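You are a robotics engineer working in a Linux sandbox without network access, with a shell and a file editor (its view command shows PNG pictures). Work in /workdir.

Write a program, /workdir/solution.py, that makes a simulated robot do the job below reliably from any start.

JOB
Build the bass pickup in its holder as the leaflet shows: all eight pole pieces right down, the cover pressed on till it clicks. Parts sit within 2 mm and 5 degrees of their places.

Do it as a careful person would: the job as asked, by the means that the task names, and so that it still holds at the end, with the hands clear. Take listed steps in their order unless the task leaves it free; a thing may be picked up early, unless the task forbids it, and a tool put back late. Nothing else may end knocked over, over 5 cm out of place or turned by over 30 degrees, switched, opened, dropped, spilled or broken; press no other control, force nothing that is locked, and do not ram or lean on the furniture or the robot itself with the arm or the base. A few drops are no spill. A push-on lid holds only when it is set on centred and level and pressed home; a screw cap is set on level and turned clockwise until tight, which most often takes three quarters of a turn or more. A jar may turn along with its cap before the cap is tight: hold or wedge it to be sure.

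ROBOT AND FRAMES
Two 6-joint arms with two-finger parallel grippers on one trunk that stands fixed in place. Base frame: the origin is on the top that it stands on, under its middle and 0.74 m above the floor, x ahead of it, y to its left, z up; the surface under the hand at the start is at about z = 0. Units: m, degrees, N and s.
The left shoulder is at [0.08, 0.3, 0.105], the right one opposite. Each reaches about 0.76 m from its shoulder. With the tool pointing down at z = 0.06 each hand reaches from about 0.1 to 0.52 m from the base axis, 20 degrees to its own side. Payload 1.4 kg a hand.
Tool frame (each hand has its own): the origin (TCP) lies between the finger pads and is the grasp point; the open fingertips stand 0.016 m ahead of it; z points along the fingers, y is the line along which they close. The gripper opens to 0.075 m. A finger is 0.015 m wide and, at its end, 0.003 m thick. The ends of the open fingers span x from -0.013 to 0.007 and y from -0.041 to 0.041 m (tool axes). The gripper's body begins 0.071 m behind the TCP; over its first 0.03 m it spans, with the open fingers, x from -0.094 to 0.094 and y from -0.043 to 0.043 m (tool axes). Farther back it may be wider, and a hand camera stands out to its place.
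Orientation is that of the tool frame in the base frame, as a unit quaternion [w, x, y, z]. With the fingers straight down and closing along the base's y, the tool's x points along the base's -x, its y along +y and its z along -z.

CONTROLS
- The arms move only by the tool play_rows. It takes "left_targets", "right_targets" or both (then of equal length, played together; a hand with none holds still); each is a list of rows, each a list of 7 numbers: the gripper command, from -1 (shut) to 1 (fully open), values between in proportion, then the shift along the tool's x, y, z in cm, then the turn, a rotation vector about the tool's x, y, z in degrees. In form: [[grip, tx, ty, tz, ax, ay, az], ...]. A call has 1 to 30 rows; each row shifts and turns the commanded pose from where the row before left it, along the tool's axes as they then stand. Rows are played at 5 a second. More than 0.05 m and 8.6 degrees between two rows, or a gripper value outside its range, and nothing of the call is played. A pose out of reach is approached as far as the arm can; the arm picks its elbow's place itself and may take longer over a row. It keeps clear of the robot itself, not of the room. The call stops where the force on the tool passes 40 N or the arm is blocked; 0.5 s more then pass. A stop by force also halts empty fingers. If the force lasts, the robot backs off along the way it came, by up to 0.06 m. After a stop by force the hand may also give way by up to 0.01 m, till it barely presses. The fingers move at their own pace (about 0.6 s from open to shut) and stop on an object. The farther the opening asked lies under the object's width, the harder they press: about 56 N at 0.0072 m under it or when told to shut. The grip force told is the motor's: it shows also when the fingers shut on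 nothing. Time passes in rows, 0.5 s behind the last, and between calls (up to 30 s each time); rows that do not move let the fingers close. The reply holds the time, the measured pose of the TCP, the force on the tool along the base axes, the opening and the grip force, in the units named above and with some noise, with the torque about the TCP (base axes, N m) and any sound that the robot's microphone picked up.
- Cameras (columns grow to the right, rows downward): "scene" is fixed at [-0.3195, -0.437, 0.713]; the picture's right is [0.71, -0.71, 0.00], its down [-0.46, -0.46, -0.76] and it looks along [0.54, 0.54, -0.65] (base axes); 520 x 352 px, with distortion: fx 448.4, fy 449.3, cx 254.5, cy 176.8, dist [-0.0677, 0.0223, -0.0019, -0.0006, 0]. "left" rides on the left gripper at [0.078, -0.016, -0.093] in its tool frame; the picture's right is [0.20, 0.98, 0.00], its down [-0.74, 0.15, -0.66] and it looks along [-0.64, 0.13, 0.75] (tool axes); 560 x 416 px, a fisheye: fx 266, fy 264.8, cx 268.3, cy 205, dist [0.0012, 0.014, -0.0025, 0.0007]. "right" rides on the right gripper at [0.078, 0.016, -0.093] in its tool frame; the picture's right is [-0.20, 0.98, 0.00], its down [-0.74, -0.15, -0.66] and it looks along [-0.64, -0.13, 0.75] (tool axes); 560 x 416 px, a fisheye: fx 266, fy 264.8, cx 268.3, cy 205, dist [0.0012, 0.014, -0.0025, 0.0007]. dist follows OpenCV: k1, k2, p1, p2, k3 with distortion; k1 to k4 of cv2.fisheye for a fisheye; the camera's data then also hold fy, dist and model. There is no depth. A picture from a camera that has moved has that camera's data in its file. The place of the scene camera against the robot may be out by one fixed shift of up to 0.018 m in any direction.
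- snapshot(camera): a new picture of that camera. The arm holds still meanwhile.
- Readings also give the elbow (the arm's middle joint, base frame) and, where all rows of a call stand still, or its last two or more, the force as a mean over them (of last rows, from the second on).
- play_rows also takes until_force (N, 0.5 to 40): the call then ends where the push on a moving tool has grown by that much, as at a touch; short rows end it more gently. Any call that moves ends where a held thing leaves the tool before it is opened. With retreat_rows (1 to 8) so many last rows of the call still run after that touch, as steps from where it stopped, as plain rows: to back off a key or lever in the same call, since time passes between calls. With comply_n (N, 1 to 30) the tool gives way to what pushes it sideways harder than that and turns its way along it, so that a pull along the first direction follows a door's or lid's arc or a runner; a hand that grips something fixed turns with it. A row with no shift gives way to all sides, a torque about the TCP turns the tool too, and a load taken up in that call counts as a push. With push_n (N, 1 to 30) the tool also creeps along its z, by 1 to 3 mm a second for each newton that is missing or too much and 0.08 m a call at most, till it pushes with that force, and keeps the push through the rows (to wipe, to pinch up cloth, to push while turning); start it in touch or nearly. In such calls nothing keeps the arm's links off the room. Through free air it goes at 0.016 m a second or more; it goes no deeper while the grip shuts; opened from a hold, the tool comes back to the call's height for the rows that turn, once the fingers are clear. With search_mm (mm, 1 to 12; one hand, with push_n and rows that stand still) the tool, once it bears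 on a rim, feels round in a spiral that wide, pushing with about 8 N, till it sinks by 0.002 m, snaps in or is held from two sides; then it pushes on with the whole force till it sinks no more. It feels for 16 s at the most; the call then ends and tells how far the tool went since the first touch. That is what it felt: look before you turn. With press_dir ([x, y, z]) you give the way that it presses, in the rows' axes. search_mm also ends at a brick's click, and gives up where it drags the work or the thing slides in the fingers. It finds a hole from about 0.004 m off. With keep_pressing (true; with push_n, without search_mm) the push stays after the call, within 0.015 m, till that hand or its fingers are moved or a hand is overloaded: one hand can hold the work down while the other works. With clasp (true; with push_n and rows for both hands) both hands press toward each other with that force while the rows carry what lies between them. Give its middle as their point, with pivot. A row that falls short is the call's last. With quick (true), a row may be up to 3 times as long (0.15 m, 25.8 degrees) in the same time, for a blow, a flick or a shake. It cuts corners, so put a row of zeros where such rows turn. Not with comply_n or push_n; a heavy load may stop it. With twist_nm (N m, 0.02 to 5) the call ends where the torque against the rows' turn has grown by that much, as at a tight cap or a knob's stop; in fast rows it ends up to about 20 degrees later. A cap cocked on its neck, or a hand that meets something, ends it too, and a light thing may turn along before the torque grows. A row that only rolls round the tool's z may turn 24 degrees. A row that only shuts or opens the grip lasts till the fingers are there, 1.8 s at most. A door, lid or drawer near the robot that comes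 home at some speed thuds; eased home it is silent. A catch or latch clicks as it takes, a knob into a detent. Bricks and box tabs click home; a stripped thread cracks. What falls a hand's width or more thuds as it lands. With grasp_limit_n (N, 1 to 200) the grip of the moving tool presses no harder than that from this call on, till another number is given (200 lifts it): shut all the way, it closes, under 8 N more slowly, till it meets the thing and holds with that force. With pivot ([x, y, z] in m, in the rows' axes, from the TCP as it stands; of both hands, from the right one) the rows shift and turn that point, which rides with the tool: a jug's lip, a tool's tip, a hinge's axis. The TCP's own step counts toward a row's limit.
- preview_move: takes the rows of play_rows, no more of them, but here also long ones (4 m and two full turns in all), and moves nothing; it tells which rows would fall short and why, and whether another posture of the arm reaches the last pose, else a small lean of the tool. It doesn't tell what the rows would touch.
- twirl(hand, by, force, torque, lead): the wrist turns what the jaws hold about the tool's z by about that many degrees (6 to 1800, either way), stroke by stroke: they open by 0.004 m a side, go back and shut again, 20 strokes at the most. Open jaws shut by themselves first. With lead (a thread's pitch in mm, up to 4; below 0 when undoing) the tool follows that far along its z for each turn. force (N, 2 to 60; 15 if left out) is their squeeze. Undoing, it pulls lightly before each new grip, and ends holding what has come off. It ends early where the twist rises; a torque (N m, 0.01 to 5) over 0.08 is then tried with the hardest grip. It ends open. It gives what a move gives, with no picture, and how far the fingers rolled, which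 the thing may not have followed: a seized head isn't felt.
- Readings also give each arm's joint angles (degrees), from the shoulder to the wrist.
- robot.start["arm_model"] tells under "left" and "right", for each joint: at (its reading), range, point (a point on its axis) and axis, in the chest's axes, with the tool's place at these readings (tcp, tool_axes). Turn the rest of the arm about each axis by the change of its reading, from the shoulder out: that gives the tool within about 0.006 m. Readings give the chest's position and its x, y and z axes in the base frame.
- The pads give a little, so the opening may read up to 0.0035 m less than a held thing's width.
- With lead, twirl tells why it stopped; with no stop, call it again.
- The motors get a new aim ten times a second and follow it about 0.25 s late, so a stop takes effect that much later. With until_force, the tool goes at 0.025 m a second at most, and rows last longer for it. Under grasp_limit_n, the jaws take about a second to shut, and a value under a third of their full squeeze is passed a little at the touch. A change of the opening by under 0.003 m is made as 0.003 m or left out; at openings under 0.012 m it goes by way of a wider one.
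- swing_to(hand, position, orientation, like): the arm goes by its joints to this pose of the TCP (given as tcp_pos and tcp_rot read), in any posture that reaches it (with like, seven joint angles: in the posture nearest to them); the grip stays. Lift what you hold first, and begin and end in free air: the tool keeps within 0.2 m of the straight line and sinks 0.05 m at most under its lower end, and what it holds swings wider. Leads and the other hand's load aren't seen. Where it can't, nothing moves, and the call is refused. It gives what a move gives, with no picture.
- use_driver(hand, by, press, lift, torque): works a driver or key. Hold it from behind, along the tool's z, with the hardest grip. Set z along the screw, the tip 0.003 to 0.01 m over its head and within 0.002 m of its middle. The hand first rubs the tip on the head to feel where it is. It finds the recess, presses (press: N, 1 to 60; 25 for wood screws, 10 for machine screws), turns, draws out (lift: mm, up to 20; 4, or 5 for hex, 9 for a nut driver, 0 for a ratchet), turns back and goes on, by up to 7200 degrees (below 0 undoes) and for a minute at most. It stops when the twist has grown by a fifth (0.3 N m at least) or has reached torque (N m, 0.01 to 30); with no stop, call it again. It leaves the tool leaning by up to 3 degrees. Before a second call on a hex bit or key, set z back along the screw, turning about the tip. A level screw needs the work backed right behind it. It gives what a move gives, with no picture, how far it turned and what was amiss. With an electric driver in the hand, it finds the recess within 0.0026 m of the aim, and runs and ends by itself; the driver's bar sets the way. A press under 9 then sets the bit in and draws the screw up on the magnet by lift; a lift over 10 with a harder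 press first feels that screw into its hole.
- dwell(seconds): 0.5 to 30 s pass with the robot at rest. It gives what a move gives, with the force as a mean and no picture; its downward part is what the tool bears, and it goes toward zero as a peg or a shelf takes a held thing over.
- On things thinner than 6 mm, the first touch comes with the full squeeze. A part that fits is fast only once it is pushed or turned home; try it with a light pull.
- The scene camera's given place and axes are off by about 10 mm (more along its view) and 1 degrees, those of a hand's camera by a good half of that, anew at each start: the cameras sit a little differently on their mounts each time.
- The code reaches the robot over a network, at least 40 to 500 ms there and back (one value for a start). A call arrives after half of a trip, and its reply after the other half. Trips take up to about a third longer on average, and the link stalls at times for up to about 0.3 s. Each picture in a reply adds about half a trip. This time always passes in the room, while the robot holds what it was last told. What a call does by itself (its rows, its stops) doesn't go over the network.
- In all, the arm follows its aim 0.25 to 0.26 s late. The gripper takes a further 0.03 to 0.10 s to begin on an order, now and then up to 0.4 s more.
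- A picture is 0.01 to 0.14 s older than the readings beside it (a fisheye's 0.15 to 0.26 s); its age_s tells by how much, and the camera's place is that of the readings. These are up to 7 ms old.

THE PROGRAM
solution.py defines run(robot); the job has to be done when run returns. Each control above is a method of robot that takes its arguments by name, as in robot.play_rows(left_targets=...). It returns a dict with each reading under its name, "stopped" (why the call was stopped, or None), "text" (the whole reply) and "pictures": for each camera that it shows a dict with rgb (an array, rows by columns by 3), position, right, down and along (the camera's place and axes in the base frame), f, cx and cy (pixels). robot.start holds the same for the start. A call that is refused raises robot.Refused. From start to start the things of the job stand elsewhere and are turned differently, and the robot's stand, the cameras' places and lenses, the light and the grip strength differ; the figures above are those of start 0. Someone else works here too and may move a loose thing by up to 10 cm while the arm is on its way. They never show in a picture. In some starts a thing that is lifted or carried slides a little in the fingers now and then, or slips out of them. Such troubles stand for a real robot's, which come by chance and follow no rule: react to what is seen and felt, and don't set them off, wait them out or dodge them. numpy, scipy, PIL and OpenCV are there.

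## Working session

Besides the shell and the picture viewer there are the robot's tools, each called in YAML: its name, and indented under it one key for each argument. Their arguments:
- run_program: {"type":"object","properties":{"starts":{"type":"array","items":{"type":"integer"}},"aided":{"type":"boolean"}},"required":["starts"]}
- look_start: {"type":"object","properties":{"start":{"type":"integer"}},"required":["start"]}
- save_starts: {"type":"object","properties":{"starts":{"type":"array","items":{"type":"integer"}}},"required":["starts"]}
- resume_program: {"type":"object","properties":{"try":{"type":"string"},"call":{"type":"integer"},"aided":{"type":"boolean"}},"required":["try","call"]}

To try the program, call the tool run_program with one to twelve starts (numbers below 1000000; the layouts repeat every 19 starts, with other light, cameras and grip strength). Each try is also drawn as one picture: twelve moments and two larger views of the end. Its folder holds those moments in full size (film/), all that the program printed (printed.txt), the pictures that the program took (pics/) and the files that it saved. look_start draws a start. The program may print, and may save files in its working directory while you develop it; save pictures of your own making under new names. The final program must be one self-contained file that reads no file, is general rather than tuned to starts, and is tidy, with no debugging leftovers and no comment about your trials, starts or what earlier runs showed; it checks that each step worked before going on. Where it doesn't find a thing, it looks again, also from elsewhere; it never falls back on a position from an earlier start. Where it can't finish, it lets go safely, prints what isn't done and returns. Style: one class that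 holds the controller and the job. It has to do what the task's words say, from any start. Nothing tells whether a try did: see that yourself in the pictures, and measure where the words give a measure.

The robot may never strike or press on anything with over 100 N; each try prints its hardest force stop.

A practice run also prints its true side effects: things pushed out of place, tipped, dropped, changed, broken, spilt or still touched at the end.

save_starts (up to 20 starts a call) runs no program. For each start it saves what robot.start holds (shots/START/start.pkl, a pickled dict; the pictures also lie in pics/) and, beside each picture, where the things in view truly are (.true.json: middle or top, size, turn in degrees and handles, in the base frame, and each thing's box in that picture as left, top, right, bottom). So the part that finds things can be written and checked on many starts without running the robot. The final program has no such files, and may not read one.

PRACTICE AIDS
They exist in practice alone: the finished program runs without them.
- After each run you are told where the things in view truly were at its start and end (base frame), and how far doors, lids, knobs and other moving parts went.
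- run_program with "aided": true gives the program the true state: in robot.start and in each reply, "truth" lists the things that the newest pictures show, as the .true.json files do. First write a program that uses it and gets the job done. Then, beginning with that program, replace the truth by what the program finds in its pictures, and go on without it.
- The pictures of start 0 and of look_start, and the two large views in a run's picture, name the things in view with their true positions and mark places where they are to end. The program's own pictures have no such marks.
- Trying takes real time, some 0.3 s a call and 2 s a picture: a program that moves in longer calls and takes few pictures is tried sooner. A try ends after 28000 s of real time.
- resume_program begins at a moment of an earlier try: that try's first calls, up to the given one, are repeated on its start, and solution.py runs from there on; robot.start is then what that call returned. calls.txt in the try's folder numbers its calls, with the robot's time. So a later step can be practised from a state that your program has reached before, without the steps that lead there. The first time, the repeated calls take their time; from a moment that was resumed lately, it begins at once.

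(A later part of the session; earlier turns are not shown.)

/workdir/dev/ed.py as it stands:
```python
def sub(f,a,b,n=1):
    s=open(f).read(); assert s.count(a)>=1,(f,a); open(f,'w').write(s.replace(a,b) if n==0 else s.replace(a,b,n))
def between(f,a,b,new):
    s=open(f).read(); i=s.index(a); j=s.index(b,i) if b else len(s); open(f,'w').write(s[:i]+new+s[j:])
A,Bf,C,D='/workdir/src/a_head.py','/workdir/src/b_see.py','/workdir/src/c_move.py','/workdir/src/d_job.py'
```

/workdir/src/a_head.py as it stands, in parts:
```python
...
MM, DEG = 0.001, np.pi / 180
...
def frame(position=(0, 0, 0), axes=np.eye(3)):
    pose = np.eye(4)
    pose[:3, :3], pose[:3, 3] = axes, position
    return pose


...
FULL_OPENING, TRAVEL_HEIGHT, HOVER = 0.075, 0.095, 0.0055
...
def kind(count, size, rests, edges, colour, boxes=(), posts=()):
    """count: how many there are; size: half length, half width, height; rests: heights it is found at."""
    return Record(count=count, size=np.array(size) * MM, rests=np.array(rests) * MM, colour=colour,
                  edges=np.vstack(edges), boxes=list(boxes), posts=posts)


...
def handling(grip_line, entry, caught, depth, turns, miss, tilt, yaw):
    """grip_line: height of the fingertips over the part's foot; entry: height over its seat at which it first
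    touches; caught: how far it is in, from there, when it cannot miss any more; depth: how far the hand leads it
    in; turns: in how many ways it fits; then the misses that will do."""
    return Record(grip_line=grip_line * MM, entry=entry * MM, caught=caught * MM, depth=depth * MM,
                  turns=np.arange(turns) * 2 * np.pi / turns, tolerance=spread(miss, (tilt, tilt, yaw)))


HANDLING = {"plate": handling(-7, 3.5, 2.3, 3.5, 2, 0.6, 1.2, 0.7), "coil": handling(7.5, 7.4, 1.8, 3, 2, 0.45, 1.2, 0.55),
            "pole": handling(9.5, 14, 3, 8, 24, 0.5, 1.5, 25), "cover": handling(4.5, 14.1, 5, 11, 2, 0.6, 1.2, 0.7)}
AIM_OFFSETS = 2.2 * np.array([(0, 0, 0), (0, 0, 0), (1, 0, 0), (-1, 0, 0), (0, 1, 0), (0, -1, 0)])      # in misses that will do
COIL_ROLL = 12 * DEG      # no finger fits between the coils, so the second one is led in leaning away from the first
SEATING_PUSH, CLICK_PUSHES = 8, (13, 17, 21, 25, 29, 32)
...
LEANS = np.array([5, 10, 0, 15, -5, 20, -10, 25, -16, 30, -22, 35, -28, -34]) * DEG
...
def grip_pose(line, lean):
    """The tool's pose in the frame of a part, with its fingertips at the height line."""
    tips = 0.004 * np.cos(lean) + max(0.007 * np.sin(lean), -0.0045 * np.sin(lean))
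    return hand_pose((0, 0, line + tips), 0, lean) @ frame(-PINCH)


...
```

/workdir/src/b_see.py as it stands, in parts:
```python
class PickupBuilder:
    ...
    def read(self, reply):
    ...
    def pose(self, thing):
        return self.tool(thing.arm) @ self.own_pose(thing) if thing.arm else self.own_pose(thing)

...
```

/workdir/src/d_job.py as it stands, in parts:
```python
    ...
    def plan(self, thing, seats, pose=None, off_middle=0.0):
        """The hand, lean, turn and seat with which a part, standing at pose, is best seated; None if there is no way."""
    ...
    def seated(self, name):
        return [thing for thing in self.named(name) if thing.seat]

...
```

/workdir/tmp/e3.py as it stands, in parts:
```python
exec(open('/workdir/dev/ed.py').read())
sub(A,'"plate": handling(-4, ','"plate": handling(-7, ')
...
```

```bash
cd /workdir; cat src/d_job.py; tail -5 runs/026_start57/log.txt | cut -c1-200; tail -3 runs/026_start57/printed.txt | cut -c1-300
```

```text
    # ------------------------------------------------------------ choosing a grip

    def strain(self, arm, pose):
        """How awkward a tool pose is for an arm's joints; infinite where it cannot work."""
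        joints = self.readings_for(arm, pose)
        margin = joint_margin(joints)
        if margin > 0:
            margin = min(margin, joint_margin(self.readings_for(arm, raised(pose, 0.008))))
        if margin < 2.5 * DEG:
            return np.inf
        stretch = max(0, -20 * DEG - joints[2]) / (14 * DEG)
        return (4 * DEG / margin) ** 2 + stretch ** 2 + 0.4 * joints[5] ** 2 + joints[4] ** 2 + joints[1] ** 2

    @staticmethod
    def lean_cost(arm, lean):
        return ((lean - 5 * DEG) / (12 * DEG)) ** 2 + 0.3 * arm.parked

    def best_turn(self, arm, name, place, grip, opening, spared, shunned=()):
        """Cost and turn of the best of the ways in which the hand can hold a part at a place."""
        points, best = hand_points(arm.side, opening), (np.inf, 0)
        poses = {spin: place @ level(0, 0, 0, spin) @ grip for spin in HANDLING[name].turns}
        for cost, spin in sorted((self.strain(arm, pose), spin) for spin, pose in poses.items()):
            if cost >= best[0]:
                break
            hand = moved(poses[spin], points)
            # The robot keeps clear of itself by its own readings.
            as_read = moved(forward(arm.base, self.readings_for(arm, poses[spin])), points)
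            room = min(self.room(hand, spared), robot_distance(as_read) - 0.005)
            if room > 0.001 and hand[:, 2].min() > 0:
                cost += sum(1.5 for pose in shunned if np.linalg.norm(to_twist(inverse(pose) @ poses[spin]) / spread(30, 20)) < 1)
                best = min(best, (cost + 0.004 / room, spin))
        return best

    def plan(self, thing, seats, pose=None, off_middle=0.0):
        """The hand, lean, turn and seat with which a part, standing at pose, is best seated; None if there is no way."""
        pose = self.pose(thing) if pose is None else pose
        width, best = 2 * thing.kind.size[1], Record(cost=np.inf)
        for lean in LEANS:
            grip = frame((off_middle, 0, 0)) @ grip_pose(max(HANDLING[thing.name].grip_line, 0.0005 - pose[2, 3]), lean)
            for arm in self.arms:
                cost = self.lean_cost(arm, lean)
                if cost < best.cost:
                    taking, spin = self.best_turn(arm, thing.name, pose, grip, width + 0.015, [thing], self.failed_grips)
                    cost += taking
                for seat in seats:
                    if cost < best.cost:
                        if (arm.name, lean) not in seat.costs:
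                            seat.costs[arm.name, lean] = self.seat_turn(arm, seat, grip)[0]
                        if cost + seat.costs[arm.name, lean] < best.cost:
                            best = Record(cost=cost + seat.costs[arm.name, lean], thing=thing, seat=seat, arm=arm, spin=spin, grip=grip, lean=lean)
        return best if best.cost < np.inf else None

    def seat_turn(self, arm, seat, grip):
        how, width = HANDLING[seat.name], 2 * KINDS[seat.name].size[1]
        spared = [seat.parent] + self.seated("coil") * (seat.name == "coil") if seat.parent else []
        pose = raised(self.mouth(seat), -how.depth) if seat.parent else seat.offset
        return self.best_turn(arm, seat.name, pose, grip, width + 0.004, spared)

    def choose(self, seats):
        """The easiest plan over all loose parts, unless one is so awkward that it should have the choice of seats."""
        for seat in seats:
            seat.costs = {}
        plans = [self.plan(thing, seats) for thing in self.named(seats[0].name) if not thing.seat]
        plans = sorted(filter(None, plans), key=lambda plan: plan.cost)
        return (plans[-1] if plans[-1].cost > 5 and not self.failed_grips else plans[0]) if plans else None

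    def free_spots(self, name):
        """Clear places on the table, as seats without a parent; those between the arms come first."""
        spots = [level(x, y, 0, yaw) for x in np.arange(0.16, 0.41, 0.04) for y in np.arange(-0.32, 0.33, 0.04) for yaw in (0, np.pi / 2)]
        spots.sort(key=lambda spot: np.linalg.norm(spot[:2, 3] - (0.25, 0)))
        return (self.new_seat(name, None, spot) for spot in spots if self.is_free(name, spot))

    def is_free(self, name, spot):
        covered = (abs(moved(inverse(spot), MIDDLE)[..., :2]) < KINDS[name].size[:2] + 0.015).all(2)
        return self.searched[covered].all() and self.room(moved(spot, body_points(name))) > 0.025

    def relay(self, seats):
        """A plan that takes a part to a place from which it can be seated, by the other hand or with another grip."""
        for thing in self.named(seats[0].name):
            if not thing.seat and thing.name != "plate":
                ends = max(0, thing.kind.size[0] - 0.017) * np.array([1, -1])
                spots = (spot for spot in islice(self.free_spots(thing.name), 30) if self.plan(thing, seats, spot.offset))
                spots = list(islice(spots, 6))
                plans = filter(None, (self.plan(thing, spots, off_middle=shift) for shift in {0, *ends}))
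                if plan := min(plans, key=lambda plan: plan.cost, default=None):
                    return plan
        return None

    @staticmethod
    def new_seat(name, parent, offset):
        return Record(name=name, parent=parent, offset=offset, costs={})

    def seat_pose(self, seat):
        return self.pose(seat.parent) @ seat.offset if seat.parent else seat.offset

    def mouth(self, seat):
        """The pose in which a part begins to go into its seat."""
        roll = -np.sign(seat.offset[1, 3]) * COIL_ROLL if seat.name == "coil" and self.seated("coil") else 0
        return raised(self.seat_pose(seat), HANDLING[seat.name].entry) @ frame(axes=turn(0, roll))

    # ------------------------------------------------------------ taking and seating

    def lose(self, thing):
        """Forgets a thing that is not where it was thought to be."""
        self.last_place = self.pose(thing)[:3, 3]
        if thing.arm:
            thing.arm.held = None
        self.things = [other for other in self.things if other is not thing]

    def take(self, plan):
        thing, arm = plan.thing, plan.arm
        opening = 2 * thing.kind.size[1] + 0.015

        def goal():
            return self.pose(thing) @ level(0, 0, 0, plan.spin) @ plan.grip
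        arm.grip, planned = 2 * opening / FULL_OPENING - 1, goal()
        self.failed_grips.append(planned)
        self.travel(arm, self.above(arm, planned, 0.045))
        if id(thing) not in self.look(arm).fits:
            self.lose(thing)
            raise InterruptedError(f"the {thing.name} is gone")
        if (np.linalg.norm(goal()[:3, 3] - planned[:3, 3]) > 0.012
                or self.room(moved(goal(), hand_points(arm.side, opening)), [thing]) < 0.0005):
            raise InterruptedError(f"the {thing.name} needs another grip")
        self.go_to(arm, self.over(arm, goal(), thing.kind.size[2] - HANDLING[thing.name].grip_line + HOVER))
        self.settle(arm, goal(), PINCH, spread(1.0, (1.5, 1.5, 10 if thing.name == "pole" else 2)), 0)
        if not self.lower(arm, goal(), PINCH, 0.001 if thing.name == "coil" else 0.0017):
            self.loosen(thing, spread((2, 2, 0), (0, 0, 2)))
            raise InterruptedError(f"the fingers did not get round the {thing.name}")
        dbg('say', 'lowered, left', self.height_over(arm, goal(), PINCH) * 1000)
        self.set_grip(arm, 0, grasp_limit_n=200 if thing.name == "cover" else 40)
        if not self.has_hold(arm, thing):
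            self.set_grip(arm, opening)
            self.lose(thing)
            raise InterruptedError(f"the fingers missed the {thing.name}")
        if thing.name == "plate" and self.pose(thing)[2, 3] > 0.01 and self.rest is None:
            self.rest = level(*self.pose(thing)[:2, 3], 0, yaw_of(self.pose(thing)))
        spin = plan.spin
        if thing.name == "pole":
            spin = yaw_of(inverse(self.pose(thing)) @ self.tool(arm) @ inverse(plan.grip))
        self.rebase(thing, arm, spin)
        held = self.own_pose(thing)
        dbg('say', 'in hand', to_twist(plan.grip @ held) / spread(1, 1), 'opening', arm.opening)
        aligned = frame(held[:3, 3] * (1, 0, 1), turn(1, np.arctan2(held[0, 2], held[2, 2])))
        self.loosen(thing, spread((0.3, 5, 0.3), (5, 0.5, 5)))
        self.pin(thing, aligned, spread((1e3, 0.25, 1e3), (0.3, 1e3, 0.3)))
        self.rise(arm, 0.015)
        if planned[2, 3] > 0.018 and thing.name == "pole":
            for other in self.named("block") + [pole for pole in self.named("pole") if not pole.seat and not pole.arm and self.pose(pole)[2, 3] > 0.002]:
                self.loosen(other, spread((1, 1, 0), (0, 0, 0.7 * (other.name == "block"))))

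    def insert(self, thing, seat):
        """Leads a held part into its seat; where it bears on a rim instead, aims a little to each side in turn."""
        arm, how, aim = thing.arm, HANDLING[thing.name], np.eye(4)
        spin = self.seat_turn(arm, seat, inverse(self.own_pose(thing)))[1]

        def goal():
            return self.mouth(seat) @ level(0, 0, 0, spin) @ aim @ inverse(self.own_pose(thing))

        def foot():
            return self.own_pose(thing)[:3, 3]

        def depth():
            return -self.height_over(arm, goal(), foot())
        self.travel(arm, self.above(arm, goal(), 0.025))
        self.allow_slide(thing, (0.5, 0.5, 0.5))
        self.look(arm)
        self.go_to(arm, self.over(arm, goal(), HOVER))
        for offset in AIM_OFFSETS:
            aim[:3, 3] = offset * how.tolerance[0]
            self.settle(arm, goal(), foot(), 2.5 * how.tolerance, 0.002)
            self.look(arm)
            self.settle(arm, goal(), foot(), how.tolerance, 0.002)
            self.touch(arm, goal(), foot())
            dbg('say', 'touch: depth', depth() * 1000, 'miss', self.on_arrival(arm, goal(), foot())[1] / spread(1, 1), 'force', arm.force)
            self.press(arm, foot(), SEATING_PUSH)
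            dbg('say', 'pressed: depth', (moved(goal(), foot()) - moved(self.tool(arm), foot())) * 1000, 'force', arm.force)
            if depth() > how.caught:
                break
            self.rise(arm, 0.005 + depth())
            self.allow_slide(thing, (0.5, 0.5, 1.2))
        else:
            raise InterruptedError(f"the {thing.name} does not go in")
        if depth() < how.depth - 0.0015:
            self.press(arm, foot(), SEATING_PUSH, how.depth - depth())
            dbg('say', 'pressed: depth', (moved(goal(), foot()) - moved(self.tool(arm), foot())) * 1000, 'force', arm.force)
        if thing.name == "cover" and depth() > how.depth - 0.0015:
            self.press_till_click(arm, foot())
        self.let_go(thing, seat, spin)

    def clicked(self):
        return "snap" in self.heard or "click" in self.heard

    def press_till_click(self, arm, point):
        for force in CLICK_PUSHES:
            if not self.clicked():
                self.press(arm, point, force)
                dbg('say', 'pressed:', force, moved(self.tool(arm), point) * 1000, 'force', arm.force)

    def tamp(self, thing):
        """Presses on the middle of a seated part with the shut fingertips; gives how far it stands proud."""
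        top, options = raised(self.seat_pose(thing.seat), thing.kind.size[2]), []
        for lean in LEANS:
            tip = np.array([0.005 if lean > 0 else -0.002, 0, 0.016])
            grip = hand_pose((0, 0, 0.002 * abs(np.sin(lean))), 0, lean) @ frame(-tip)
            for arm in self.arms:
                cost, spin = self.best_turn(arm, "pole", raised(top, 0.002), grip, 0, [thing])
                options.append(Record(cost=cost + self.lean_cost(arm, lean), arm=arm, tip=tip, grip=level(0, 0, 0, spin) @ grip))
        best = min(options, key=lambda option: option.cost)
        arm, tip = best.arm, best.tip
        if best.cost == np.inf:
            raise RuntimeError(f"the {thing.name} cannot be pressed down")

        def goal():
            return raised(self.seat_pose(thing.seat), thing.kind.size[2]) @ best.grip
        if self.height_over(arm, goal(), tip) < 0.008:
            self.travel(arm, self.above(arm, goal(), 0.04))
        self.set_grip(arm, 0, grasp_limit_n=40)
        self.travel(arm, self.above(arm, goal(), 0.03))
        self.look(arm)
        self.go_to(arm, self.over(arm, goal(), 0.012))
        self.settle(arm, goal(), tip, spread(1.2, (3, 3, 20)), 0)
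        self.touch(arm, goal(), tip)
        self.press(arm, tip, SEATING_PUSH)
        dbg('say', 'tamp', arm.name, (moved(self.tool(arm), tip) - moved(goal(), tip)) * 1000, 'force', arm.force)
        if thing.name == "cover":
            self.press_till_click(arm, tip)
            self.press(arm, tip, SEATING_PUSH)
        proud = self.height_over(arm, goal(), tip) + TIP_GIVE
        self.ease(arm)
        self.rise(arm, 0.022)
        return proud

    def check_seat(self, arm, thing):
        """Makes sure that a part is right down: by sight or, failing that, by touch; the cover by its click."""
        seen = id(thing) in self.look(arm).fits
        proud = self.pose(thing)[2, 3] - self.seat_pose(thing.seat)[2, 3]
        dbg('say', 'seated', seen, (self.pose(thing) - self.seat_pose(thing.seat))[:3, 3] * 1000)
        if self.clicked() if thing.name == "cover" else seen and abs(proud) < 0.0013:
            return
        proud = self.tamp(thing)
        dbg('say', 'proud', proud * 1000)
        if self.clicked() if thing.name == "cover" else abs(proud) < 0.002:
            return
        if proud < -0.002:
            self.lose(thing)
        else:
            self.set_pose(thing, raised(self.pose(thing), proud), spread(1.5, 2))
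            thing.seat = None
        raise InterruptedError(f"the {thing.name} is not right down in its seat")

    def let_go(self, thing, seat, spin):
        arm = thing.arm
        self.ease(arm)
        self.rebase(thing, None)
        self.set_grip(arm, 2 * thing.kind.size[1] + 0.005)
        self.loosen(thing, spread((1, 1, 10), (2, 2, 2)))
        if seat.parent:
            thing.seat = seat
            self.pin(thing, seat.offset @ level(0, 0, 0, spin),
                     spread((0.3, 0.3, 1.0), (0.5, 0.3, 0.4 if thing.name != "pole" else 1e3)), seat.parent)
        else:
            self.pin(thing, seat.offset @ level(0, 0, 0, spin), spread((1e3, 1e3, 0.15), (0.15, 0.15, 1e3)))
        self.rise(arm, 0.022)

    def set_down(self, thing, *spots):
        """Stands a held part on the first of some spots, or else of the free ones, that the hand can reach."""
        arm, grip, foot = thing.arm, inverse(self.own_pose(thing)), self.own_pose(thing)[:3, 3]
        if thing.name == "plate" and self.rest is not None:
            spots = [self.new_seat("plate", None, raised(self.rest, REST_SIZE[2]))]
        for spot in chain(spots, self.free_spots(thing.name)):
            cost, spin = self.seat_turn(arm, spot, grip)
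            if cost < np.inf:
                goal = spot.offset @ level(0, 0, 0, spin) @ grip
                self.travel(arm, self.over(arm, goal, 0.01))
                self.touch(arm, goal, foot)
                self.press(arm, foot, 4)
                dbg('say', 'set down: height', self.height_over(arm, goal, foot) * 1000)
                self.let_go(thing, spot, spin)
                self.look(arm)
                return
        raise RuntimeError(f"there is no free place for the {thing.name}")

    def fill(self, seats):
        """Puts a part on each of some seats."""
        setbacks = 0
        while seats := [seat for seat in seats if not any(thing.seat is seat for thing in self.things)]:
            try:
                for arm in self.arms:
                    if arm.held:
                        self.set_down(arm.held)
                plan = self.search(seats[0].name, lambda: self.choose(seats) or self.relay(seats))
                dbg('say', '=== fill', plan.thing.name, plan.arm.name, 'lean', plan.lean / DEG, 'cost', plan.cost, self.pose(plan.thing)[:3, 3], self.seat_pose(plan.seat)[:3, 3])
                self.heard = ""
                self.take(plan)
                if not plan.seat.parent:
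                    self.set_down(plan.thing, plan.seat)
                    raise InterruptedError(f"a {plan.thing.name} had to be moved nearer first")
                self.insert(plan.thing, plan.seat)
                self.check_seat(plan.arm, plan.thing)
                self.failed_grips.pop()
                setbacks = 0
            except InterruptedError as setback:
                dbg('say', 'SETBACK', setback)
                setbacks += 1
                if setbacks > 7:
                    raise RuntimeError(str(setback)) from setback
                print(f"Going on after a setback: {setback}.")
            dbg('checkpoint', self)

    # ------------------------------------------------------------ looking around

    def view(self, arm, x, y, z, yaw, lean, opening=0.02):
        arm.grip = 2 * opening / FULL_OPENING - 1
        try:
            self.travel(arm, backward(arm.base, hand_pose((x, y * arm.side, z), yaw * DEG * arm.side, lean * DEG)))
        except InterruptedError as setback:
            print(f"Looking from where the hand has got to: {setback}.")
        self.look(arm)

    def survey(self):
        for arm in self.arms:
            self.swing(arm, backward(arm.base, hand_pose((0.33, 0.29 * arm.side, 0.12))))
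        for arm in self.arms[::-1]:
            for view in SURVEY:
                self.view(arm, *view)
        dbg('say', 'survey', [thing.name for thing in self.things])
        dbg('checkpoint', self)

    def search(self, name, find):
        """Looks from more and more places till find gives something, first near the place where a thing was lost."""
        views = [(arm, view) for arm in self.arms for view in SURVEY + MORE_VIEWS]
        views.sort(key=lambda pair: np.linalg.norm(self.last_place[:2] - np.multiply(pair[1][:2], (1, pair[0].side))))
        views = views[:3] + sorted(views[3:], key=lambda pair: pair[0] is not views[2][0])
        while not (found := find()):
            if not views:
                raise RuntimeError(f"no {name} was found within reach")
            arm, view = views.pop(0)
            self.view(arm, *view)
        return found

    # ------------------------------------------------------------ the job

    def seated(self, name):
        return [thing for thing in self.named(name) if thing.seat]

    def seats_on(self, parent, name, places):
        taken = [thing.seat.offset[:3, 3] for thing in self.seated(name) if thing.seat.parent is parent]  #D
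        places = [place for place in places if not any(np.allclose(place, other) for other in taken)]  #D
        return [self.new_seat(name, parent, frame(place)) for place in places]

    def build(self):
        if not self.things:  #D
            self.survey()  #D
        holder = self.search("holder", lambda: self.named("holder"))[0]
        self.fill(self.seats_on(holder, "plate", [(0, 0, NEST_FLOOR)]))
        plate = self.seated("plate")[0]
        self.fill(self.seats_on(plate, "coil", [(0, y, plate.kind.size[2]) for y in (-ROW, ROW)]))
        for coil in sorted(self.seated("coil"), key=lambda coil: self.pose(coil)[0, 3]):
            self.fill(self.seats_on(coil, "pole", [(x, 0, 0) for x in np.arange(-1.5, 2) * PITCH]))
        self.fill(self.seats_on(plate, "cover", [(0, 0, plate.kind.size[2])]))

    def withdraw(self, arm):
        """Puts down what a hand still holds and takes the hand clear."""
        if arm.held:
            self.set_down(arm.held)
        if not arm.parked:
            self.park(arm)

    def work(self):
        troubles = RuntimeError, InterruptedError, self.robot.Refused
        try:
            self.build()
            print("Done: all parts are seated and the cover has clicked.")
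        except troubles as trouble:
            dbg('say', 'GIVE UP', trouble)
            left = {name: KINDS[name].count - len(self.seated(name)) for name in HANDLING}
            print(f"Giving up: {trouble}. Not done:", *[f"{count} x {name}," for name, count in left.items() if count], "the cover's click.")
        for arm in self.arms * 2:
            try:
                self.withdraw(arm)
            except troubles as trouble:
                print(f"The {arm.name} hand is not clear yet: {trouble}.")


def run(robot):
    PickupBuilder(robot).work()
245 CARRY 2.000 200 56.100 23.900 [ 0.56 -0.42  0.27  0.  ] [ 0.76 -0.18  0.42 -1.  ] [ 0.62 -0.4  -0.27  0.  ] [ 0.56 -0.61  0.16  0.  ] [0.11 0.3  0.11 0.  ] [ 0.23 -0.2  -0.44  0.  ] [0.03 0.1  0.5
246    look left *coi:0.99/0 [T-E [0.79 1.56 3.72] tilt 175/5.2] 
249 set down: height -0.186
253    look left  
255 real 689.214 cpu 14.268 pics 42
```

```bash
cd /workdir; cp -r src tmp/src_026; cat > tmp/e.py <<'EOF'
exec(open('/workdir/dev/ed.py').read())
sub(A,'"coil": handling(7.5, 7.4,','"coil": handling(2, 7.4,')
sub(A,'''COIL_ROLL = 12 * DEG      # no finger fits between the coils, so the second one is led in leaning away from the first''',
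'''COIL_ROLL, COIL_LINE = 12 * DEG, 7.5 * MM      # no finger fits between the coils: the second is held high and leans away''')
sub(D,'''        width, best = 2 * thing.kind.size[1], Record(cost=np.inf)
        for lean in LEANS:
            grip = frame((off_middle, 0, 0)) @ grip_pose(max(HANDLING[thing.name].grip_line, 0.0005 - pose[2, 3]), lean)
''','''        width, best = 2 * thing.kind.size[1], Record(cost=np.inf)
        line = COIL_LINE if any(map(self.is_crowded, seats)) else max(HANDLING[thing.name].grip_line, 0.0005 - pose[2, 3])
        for lean in LEANS:
            grip = frame((off_middle, 0, 0)) @ grip_pose(line, lean)
''')
sub(D,'''                            best = Record(cost=cost + seat.costs[arm.name, lean], thing=thing, seat=seat, arm=arm, spin=spin, grip=grip, lean=lean)''',
'''                            best = Record(cost=cost + seat.costs[arm.name, lean], thing=thing, seat=seat, arm=arm,
                                          spin=spin, grip=grip, line=line)
                            best.lean = lean  #D''')
sub(D,'''    def mouth(self, seat):
        """The pose in which a part begins to go into its seat."""
        roll = -np.sign(seat.offset[1, 3]) * COIL_ROLL if seat.name == "coil" and self.seated("coil") else 0
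''','''    def is_crowded(self, seat):
        return bool(seat.name == "coil" and seat.parent and self.seated("coil"))

    def mouth(self, seat):
        """The pose in which a part begins to go into its seat."""
        roll = -np.sign(seat.offset[1, 3]) * COIL_ROLL if self.is_crowded(seat) else 0
''')
sub(D,'thing.kind.size[2] - HANDLING[thing.name].grip_line + HOVER','thing.kind.size[2] - plan.line + HOVER')
sub(D,'0.001 if thing.name == "coil" else 0.0017','0.001 if self.is_crowded(plan.seat) else 0.0017')
EOF
python3 tmp/e.py; python3 dev/build.py dev; cat dev/hooks.py | head -120; cat dev/build.py
```

```text
built 1766 lines


# ======== development hooks
import pickle, time, traceback, os
np.set_printoptions(precision=2, suppress=True, linewidth=200)
LOG, TXT, NCALL = [], [], [0]
def say(*a):
    TXT.append('%3d ' % NCALL[0] + ' '.join(('%.3f' % x if isinstance(x, (float, np.floating)) else str(x)) for x in a))
def _played(B, arm, r):
    for l in r['text'].split('\n'):
        if not l.startswith(('left_', 'right_', 'time_s', 'chest', 'left joints allow', 'right joints allow')): say('   >>', l[:300])
    if r['stopped']: say('   STOP', r['stopped'])
def _state(B):
    return pickle.dumps({k: v for k, v in B.__dict__.items() if k != 'robot'})
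def _checkpoint(B):
    open('cp_%d.pkl' % NCALL[0], 'wb').write(_state(B)); say('CHECKPOINT')
_tr = []
def _study(B, s, lost):
    tr = LOG[-1][4].get('truth') or []
    for t in B.things:
        if t.arm or (t.seat and t is B.__dict__.get('_last')):
            P = B.pose(t); c = [u for u in tr if t.name[:4] in u['name'] and 'rest' not in u['name'] and 'block' not in u['name']]
            c = min(c, key=lambda u: np.linalg.norm(u['centre'][:2] - P[:2, 3])) if c else None
            if t.arm: B._last = t
            if c: _tr.append('[T-E %s tilt %s/%.1f]' % ((np.r_[c['centre'][:2], c['foot_top_z'][1]] - np.r_[moved(P, t.kind.size * (0, 0, .5))[:2], P[2, 3] + (0.01 if t.name == 'plate' else t.kind.size[2])]) * 1000, c['tilt'], np.arccos(min(1, P[2, 2])) / DEG))
    say('   look', s.arm.name, ' '.join(_tr), ('LOST ' + str([t.name for t in lost])) if lost else ''); _tr.clear()
    LOG.append(('state', NCALL[0], _state(B)))
DBG = dict(say=say, played=_played, checkpoint=_checkpoint, study=_study,
    track=lambda B, s, t, f: (t.arm or t.seat or f.match < 0.55 or f.surprise > 12) and _tr.append('%s%s:%.2f/%.0f' % ('*' if t.arm else '+' if t.seat else '', t.name[:3], f.match, f.surprise)),
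    held=lambda B, t, f, b, p: b.match > f.match + 0.08 and _tr.append('SLID%s %.2f>%.2f %s' % ('!' if b.match > max(f.match + 0.15, 0.5) else '?', f.match, b.match, (to_twist(inverse(p) @ b.pose) / spread(1, 1))[[0, 2, 4]])),
    settle=lambda B, a, k, m, h: say('     settle', k, m / spread(1, 1), 'h %.1f' % (h * 1000)),
    nudge=lambda B, a, step, target, flank: say('       nudge', step / DEG, 'err', (a.joints - target) * flank / DEG),
    cross=lambda B, a, room, rad: (room < 0.012 or rad) and say('   cross room', room, rad))
def dbg(tag, *a):
    if tag in DBG: DBG[tag](*a)
class Spy:
    def __init__(s, robot): s.r = robot; s.start = robot.start; s.Refused = robot.Refused; s.B = None
    def __getattr__(s, name):
        def f(**k):
            if name == 'snapshot': LOG.append(('before', NCALL[0] + 1, _state(s.B)))
            NCALL[0] += 1
            r = getattr(s.r, name)(**k)
            LOG.append(('call', NCALL[0], name, k, r)); return r
        return f
def run(robot):
    spy = Spy(robot); t0 = time.time()
    try:
        resumed = RESUME and robot.start.get('time_s', 1) > 0.5
        if resumed:
            B = PickupBuilder.__new__(PickupBuilder); B.__dict__.update(pickle.load(open(RESUME, 'rb'))); B.robot = spy
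            NCALL[0] = int(RESUME.split('_')[-1][:-4])
            for t in B.things: t.kind = KINDS[t.name]
            B.__dict__.setdefault('last_place', np.array([0.3, 0, 0])); B.__dict__.setdefault('rest', None)
            B.__dict__.setdefault('failed_grips', [])
            for a in B.arms:
                if a.friction.ndim == 1: a.friction = FRICTION.copy(); B.swing(a, a.joints)
        else:
            LOG.append(('start', 0, robot.start)); B = PickupBuilder(spy)
        spy.B = B
        eval(ENTRY if resumed or not RESUME else "B.work()")
    except Exception:
        say(traceback.format_exc()); print(traceback.format_exc()[-600:])
    finally:
        say('real', time.time() - t0, 'cpu', time.process_time(), 'pics', sum(l[0] == 'before' for l in LOG))
        open('log.txt', 'w').write('\n'.join(TXT) + '\n'); pickle.dump(LOG, open('log.pkl', 'wb'))
import sys,re
parts=[open(f'/workdir/src/{f}.py').read() for f in ('a_head','b_see','c_move','d_job')]
s=''.join(parts)
if sys.argv[1]=='final':
    s='\n'.join(l for l in s.split('\n') if not l.strip().startswith('dbg(') and not l.endswith('#D'))
else:
    resume=sys.argv[2] if len(sys.argv)>2 and sys.argv[2]!='-' else None
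    if resume: resume='/workdir/runs/'+resume
    extra=open(sys.argv[3]).read() if len(sys.argv)>3 else ''
    s+=open('/workdir/dev/hooks.py').read()+f'RESUME={resume!r}\nENTRY={"experiment(B)" if extra else "B.work()"!r}\n'+extra
compile(s,'solution','exec');open('/workdir/solution.py','w').write(s);print('built',len(s.split('\n')),'lines')
```

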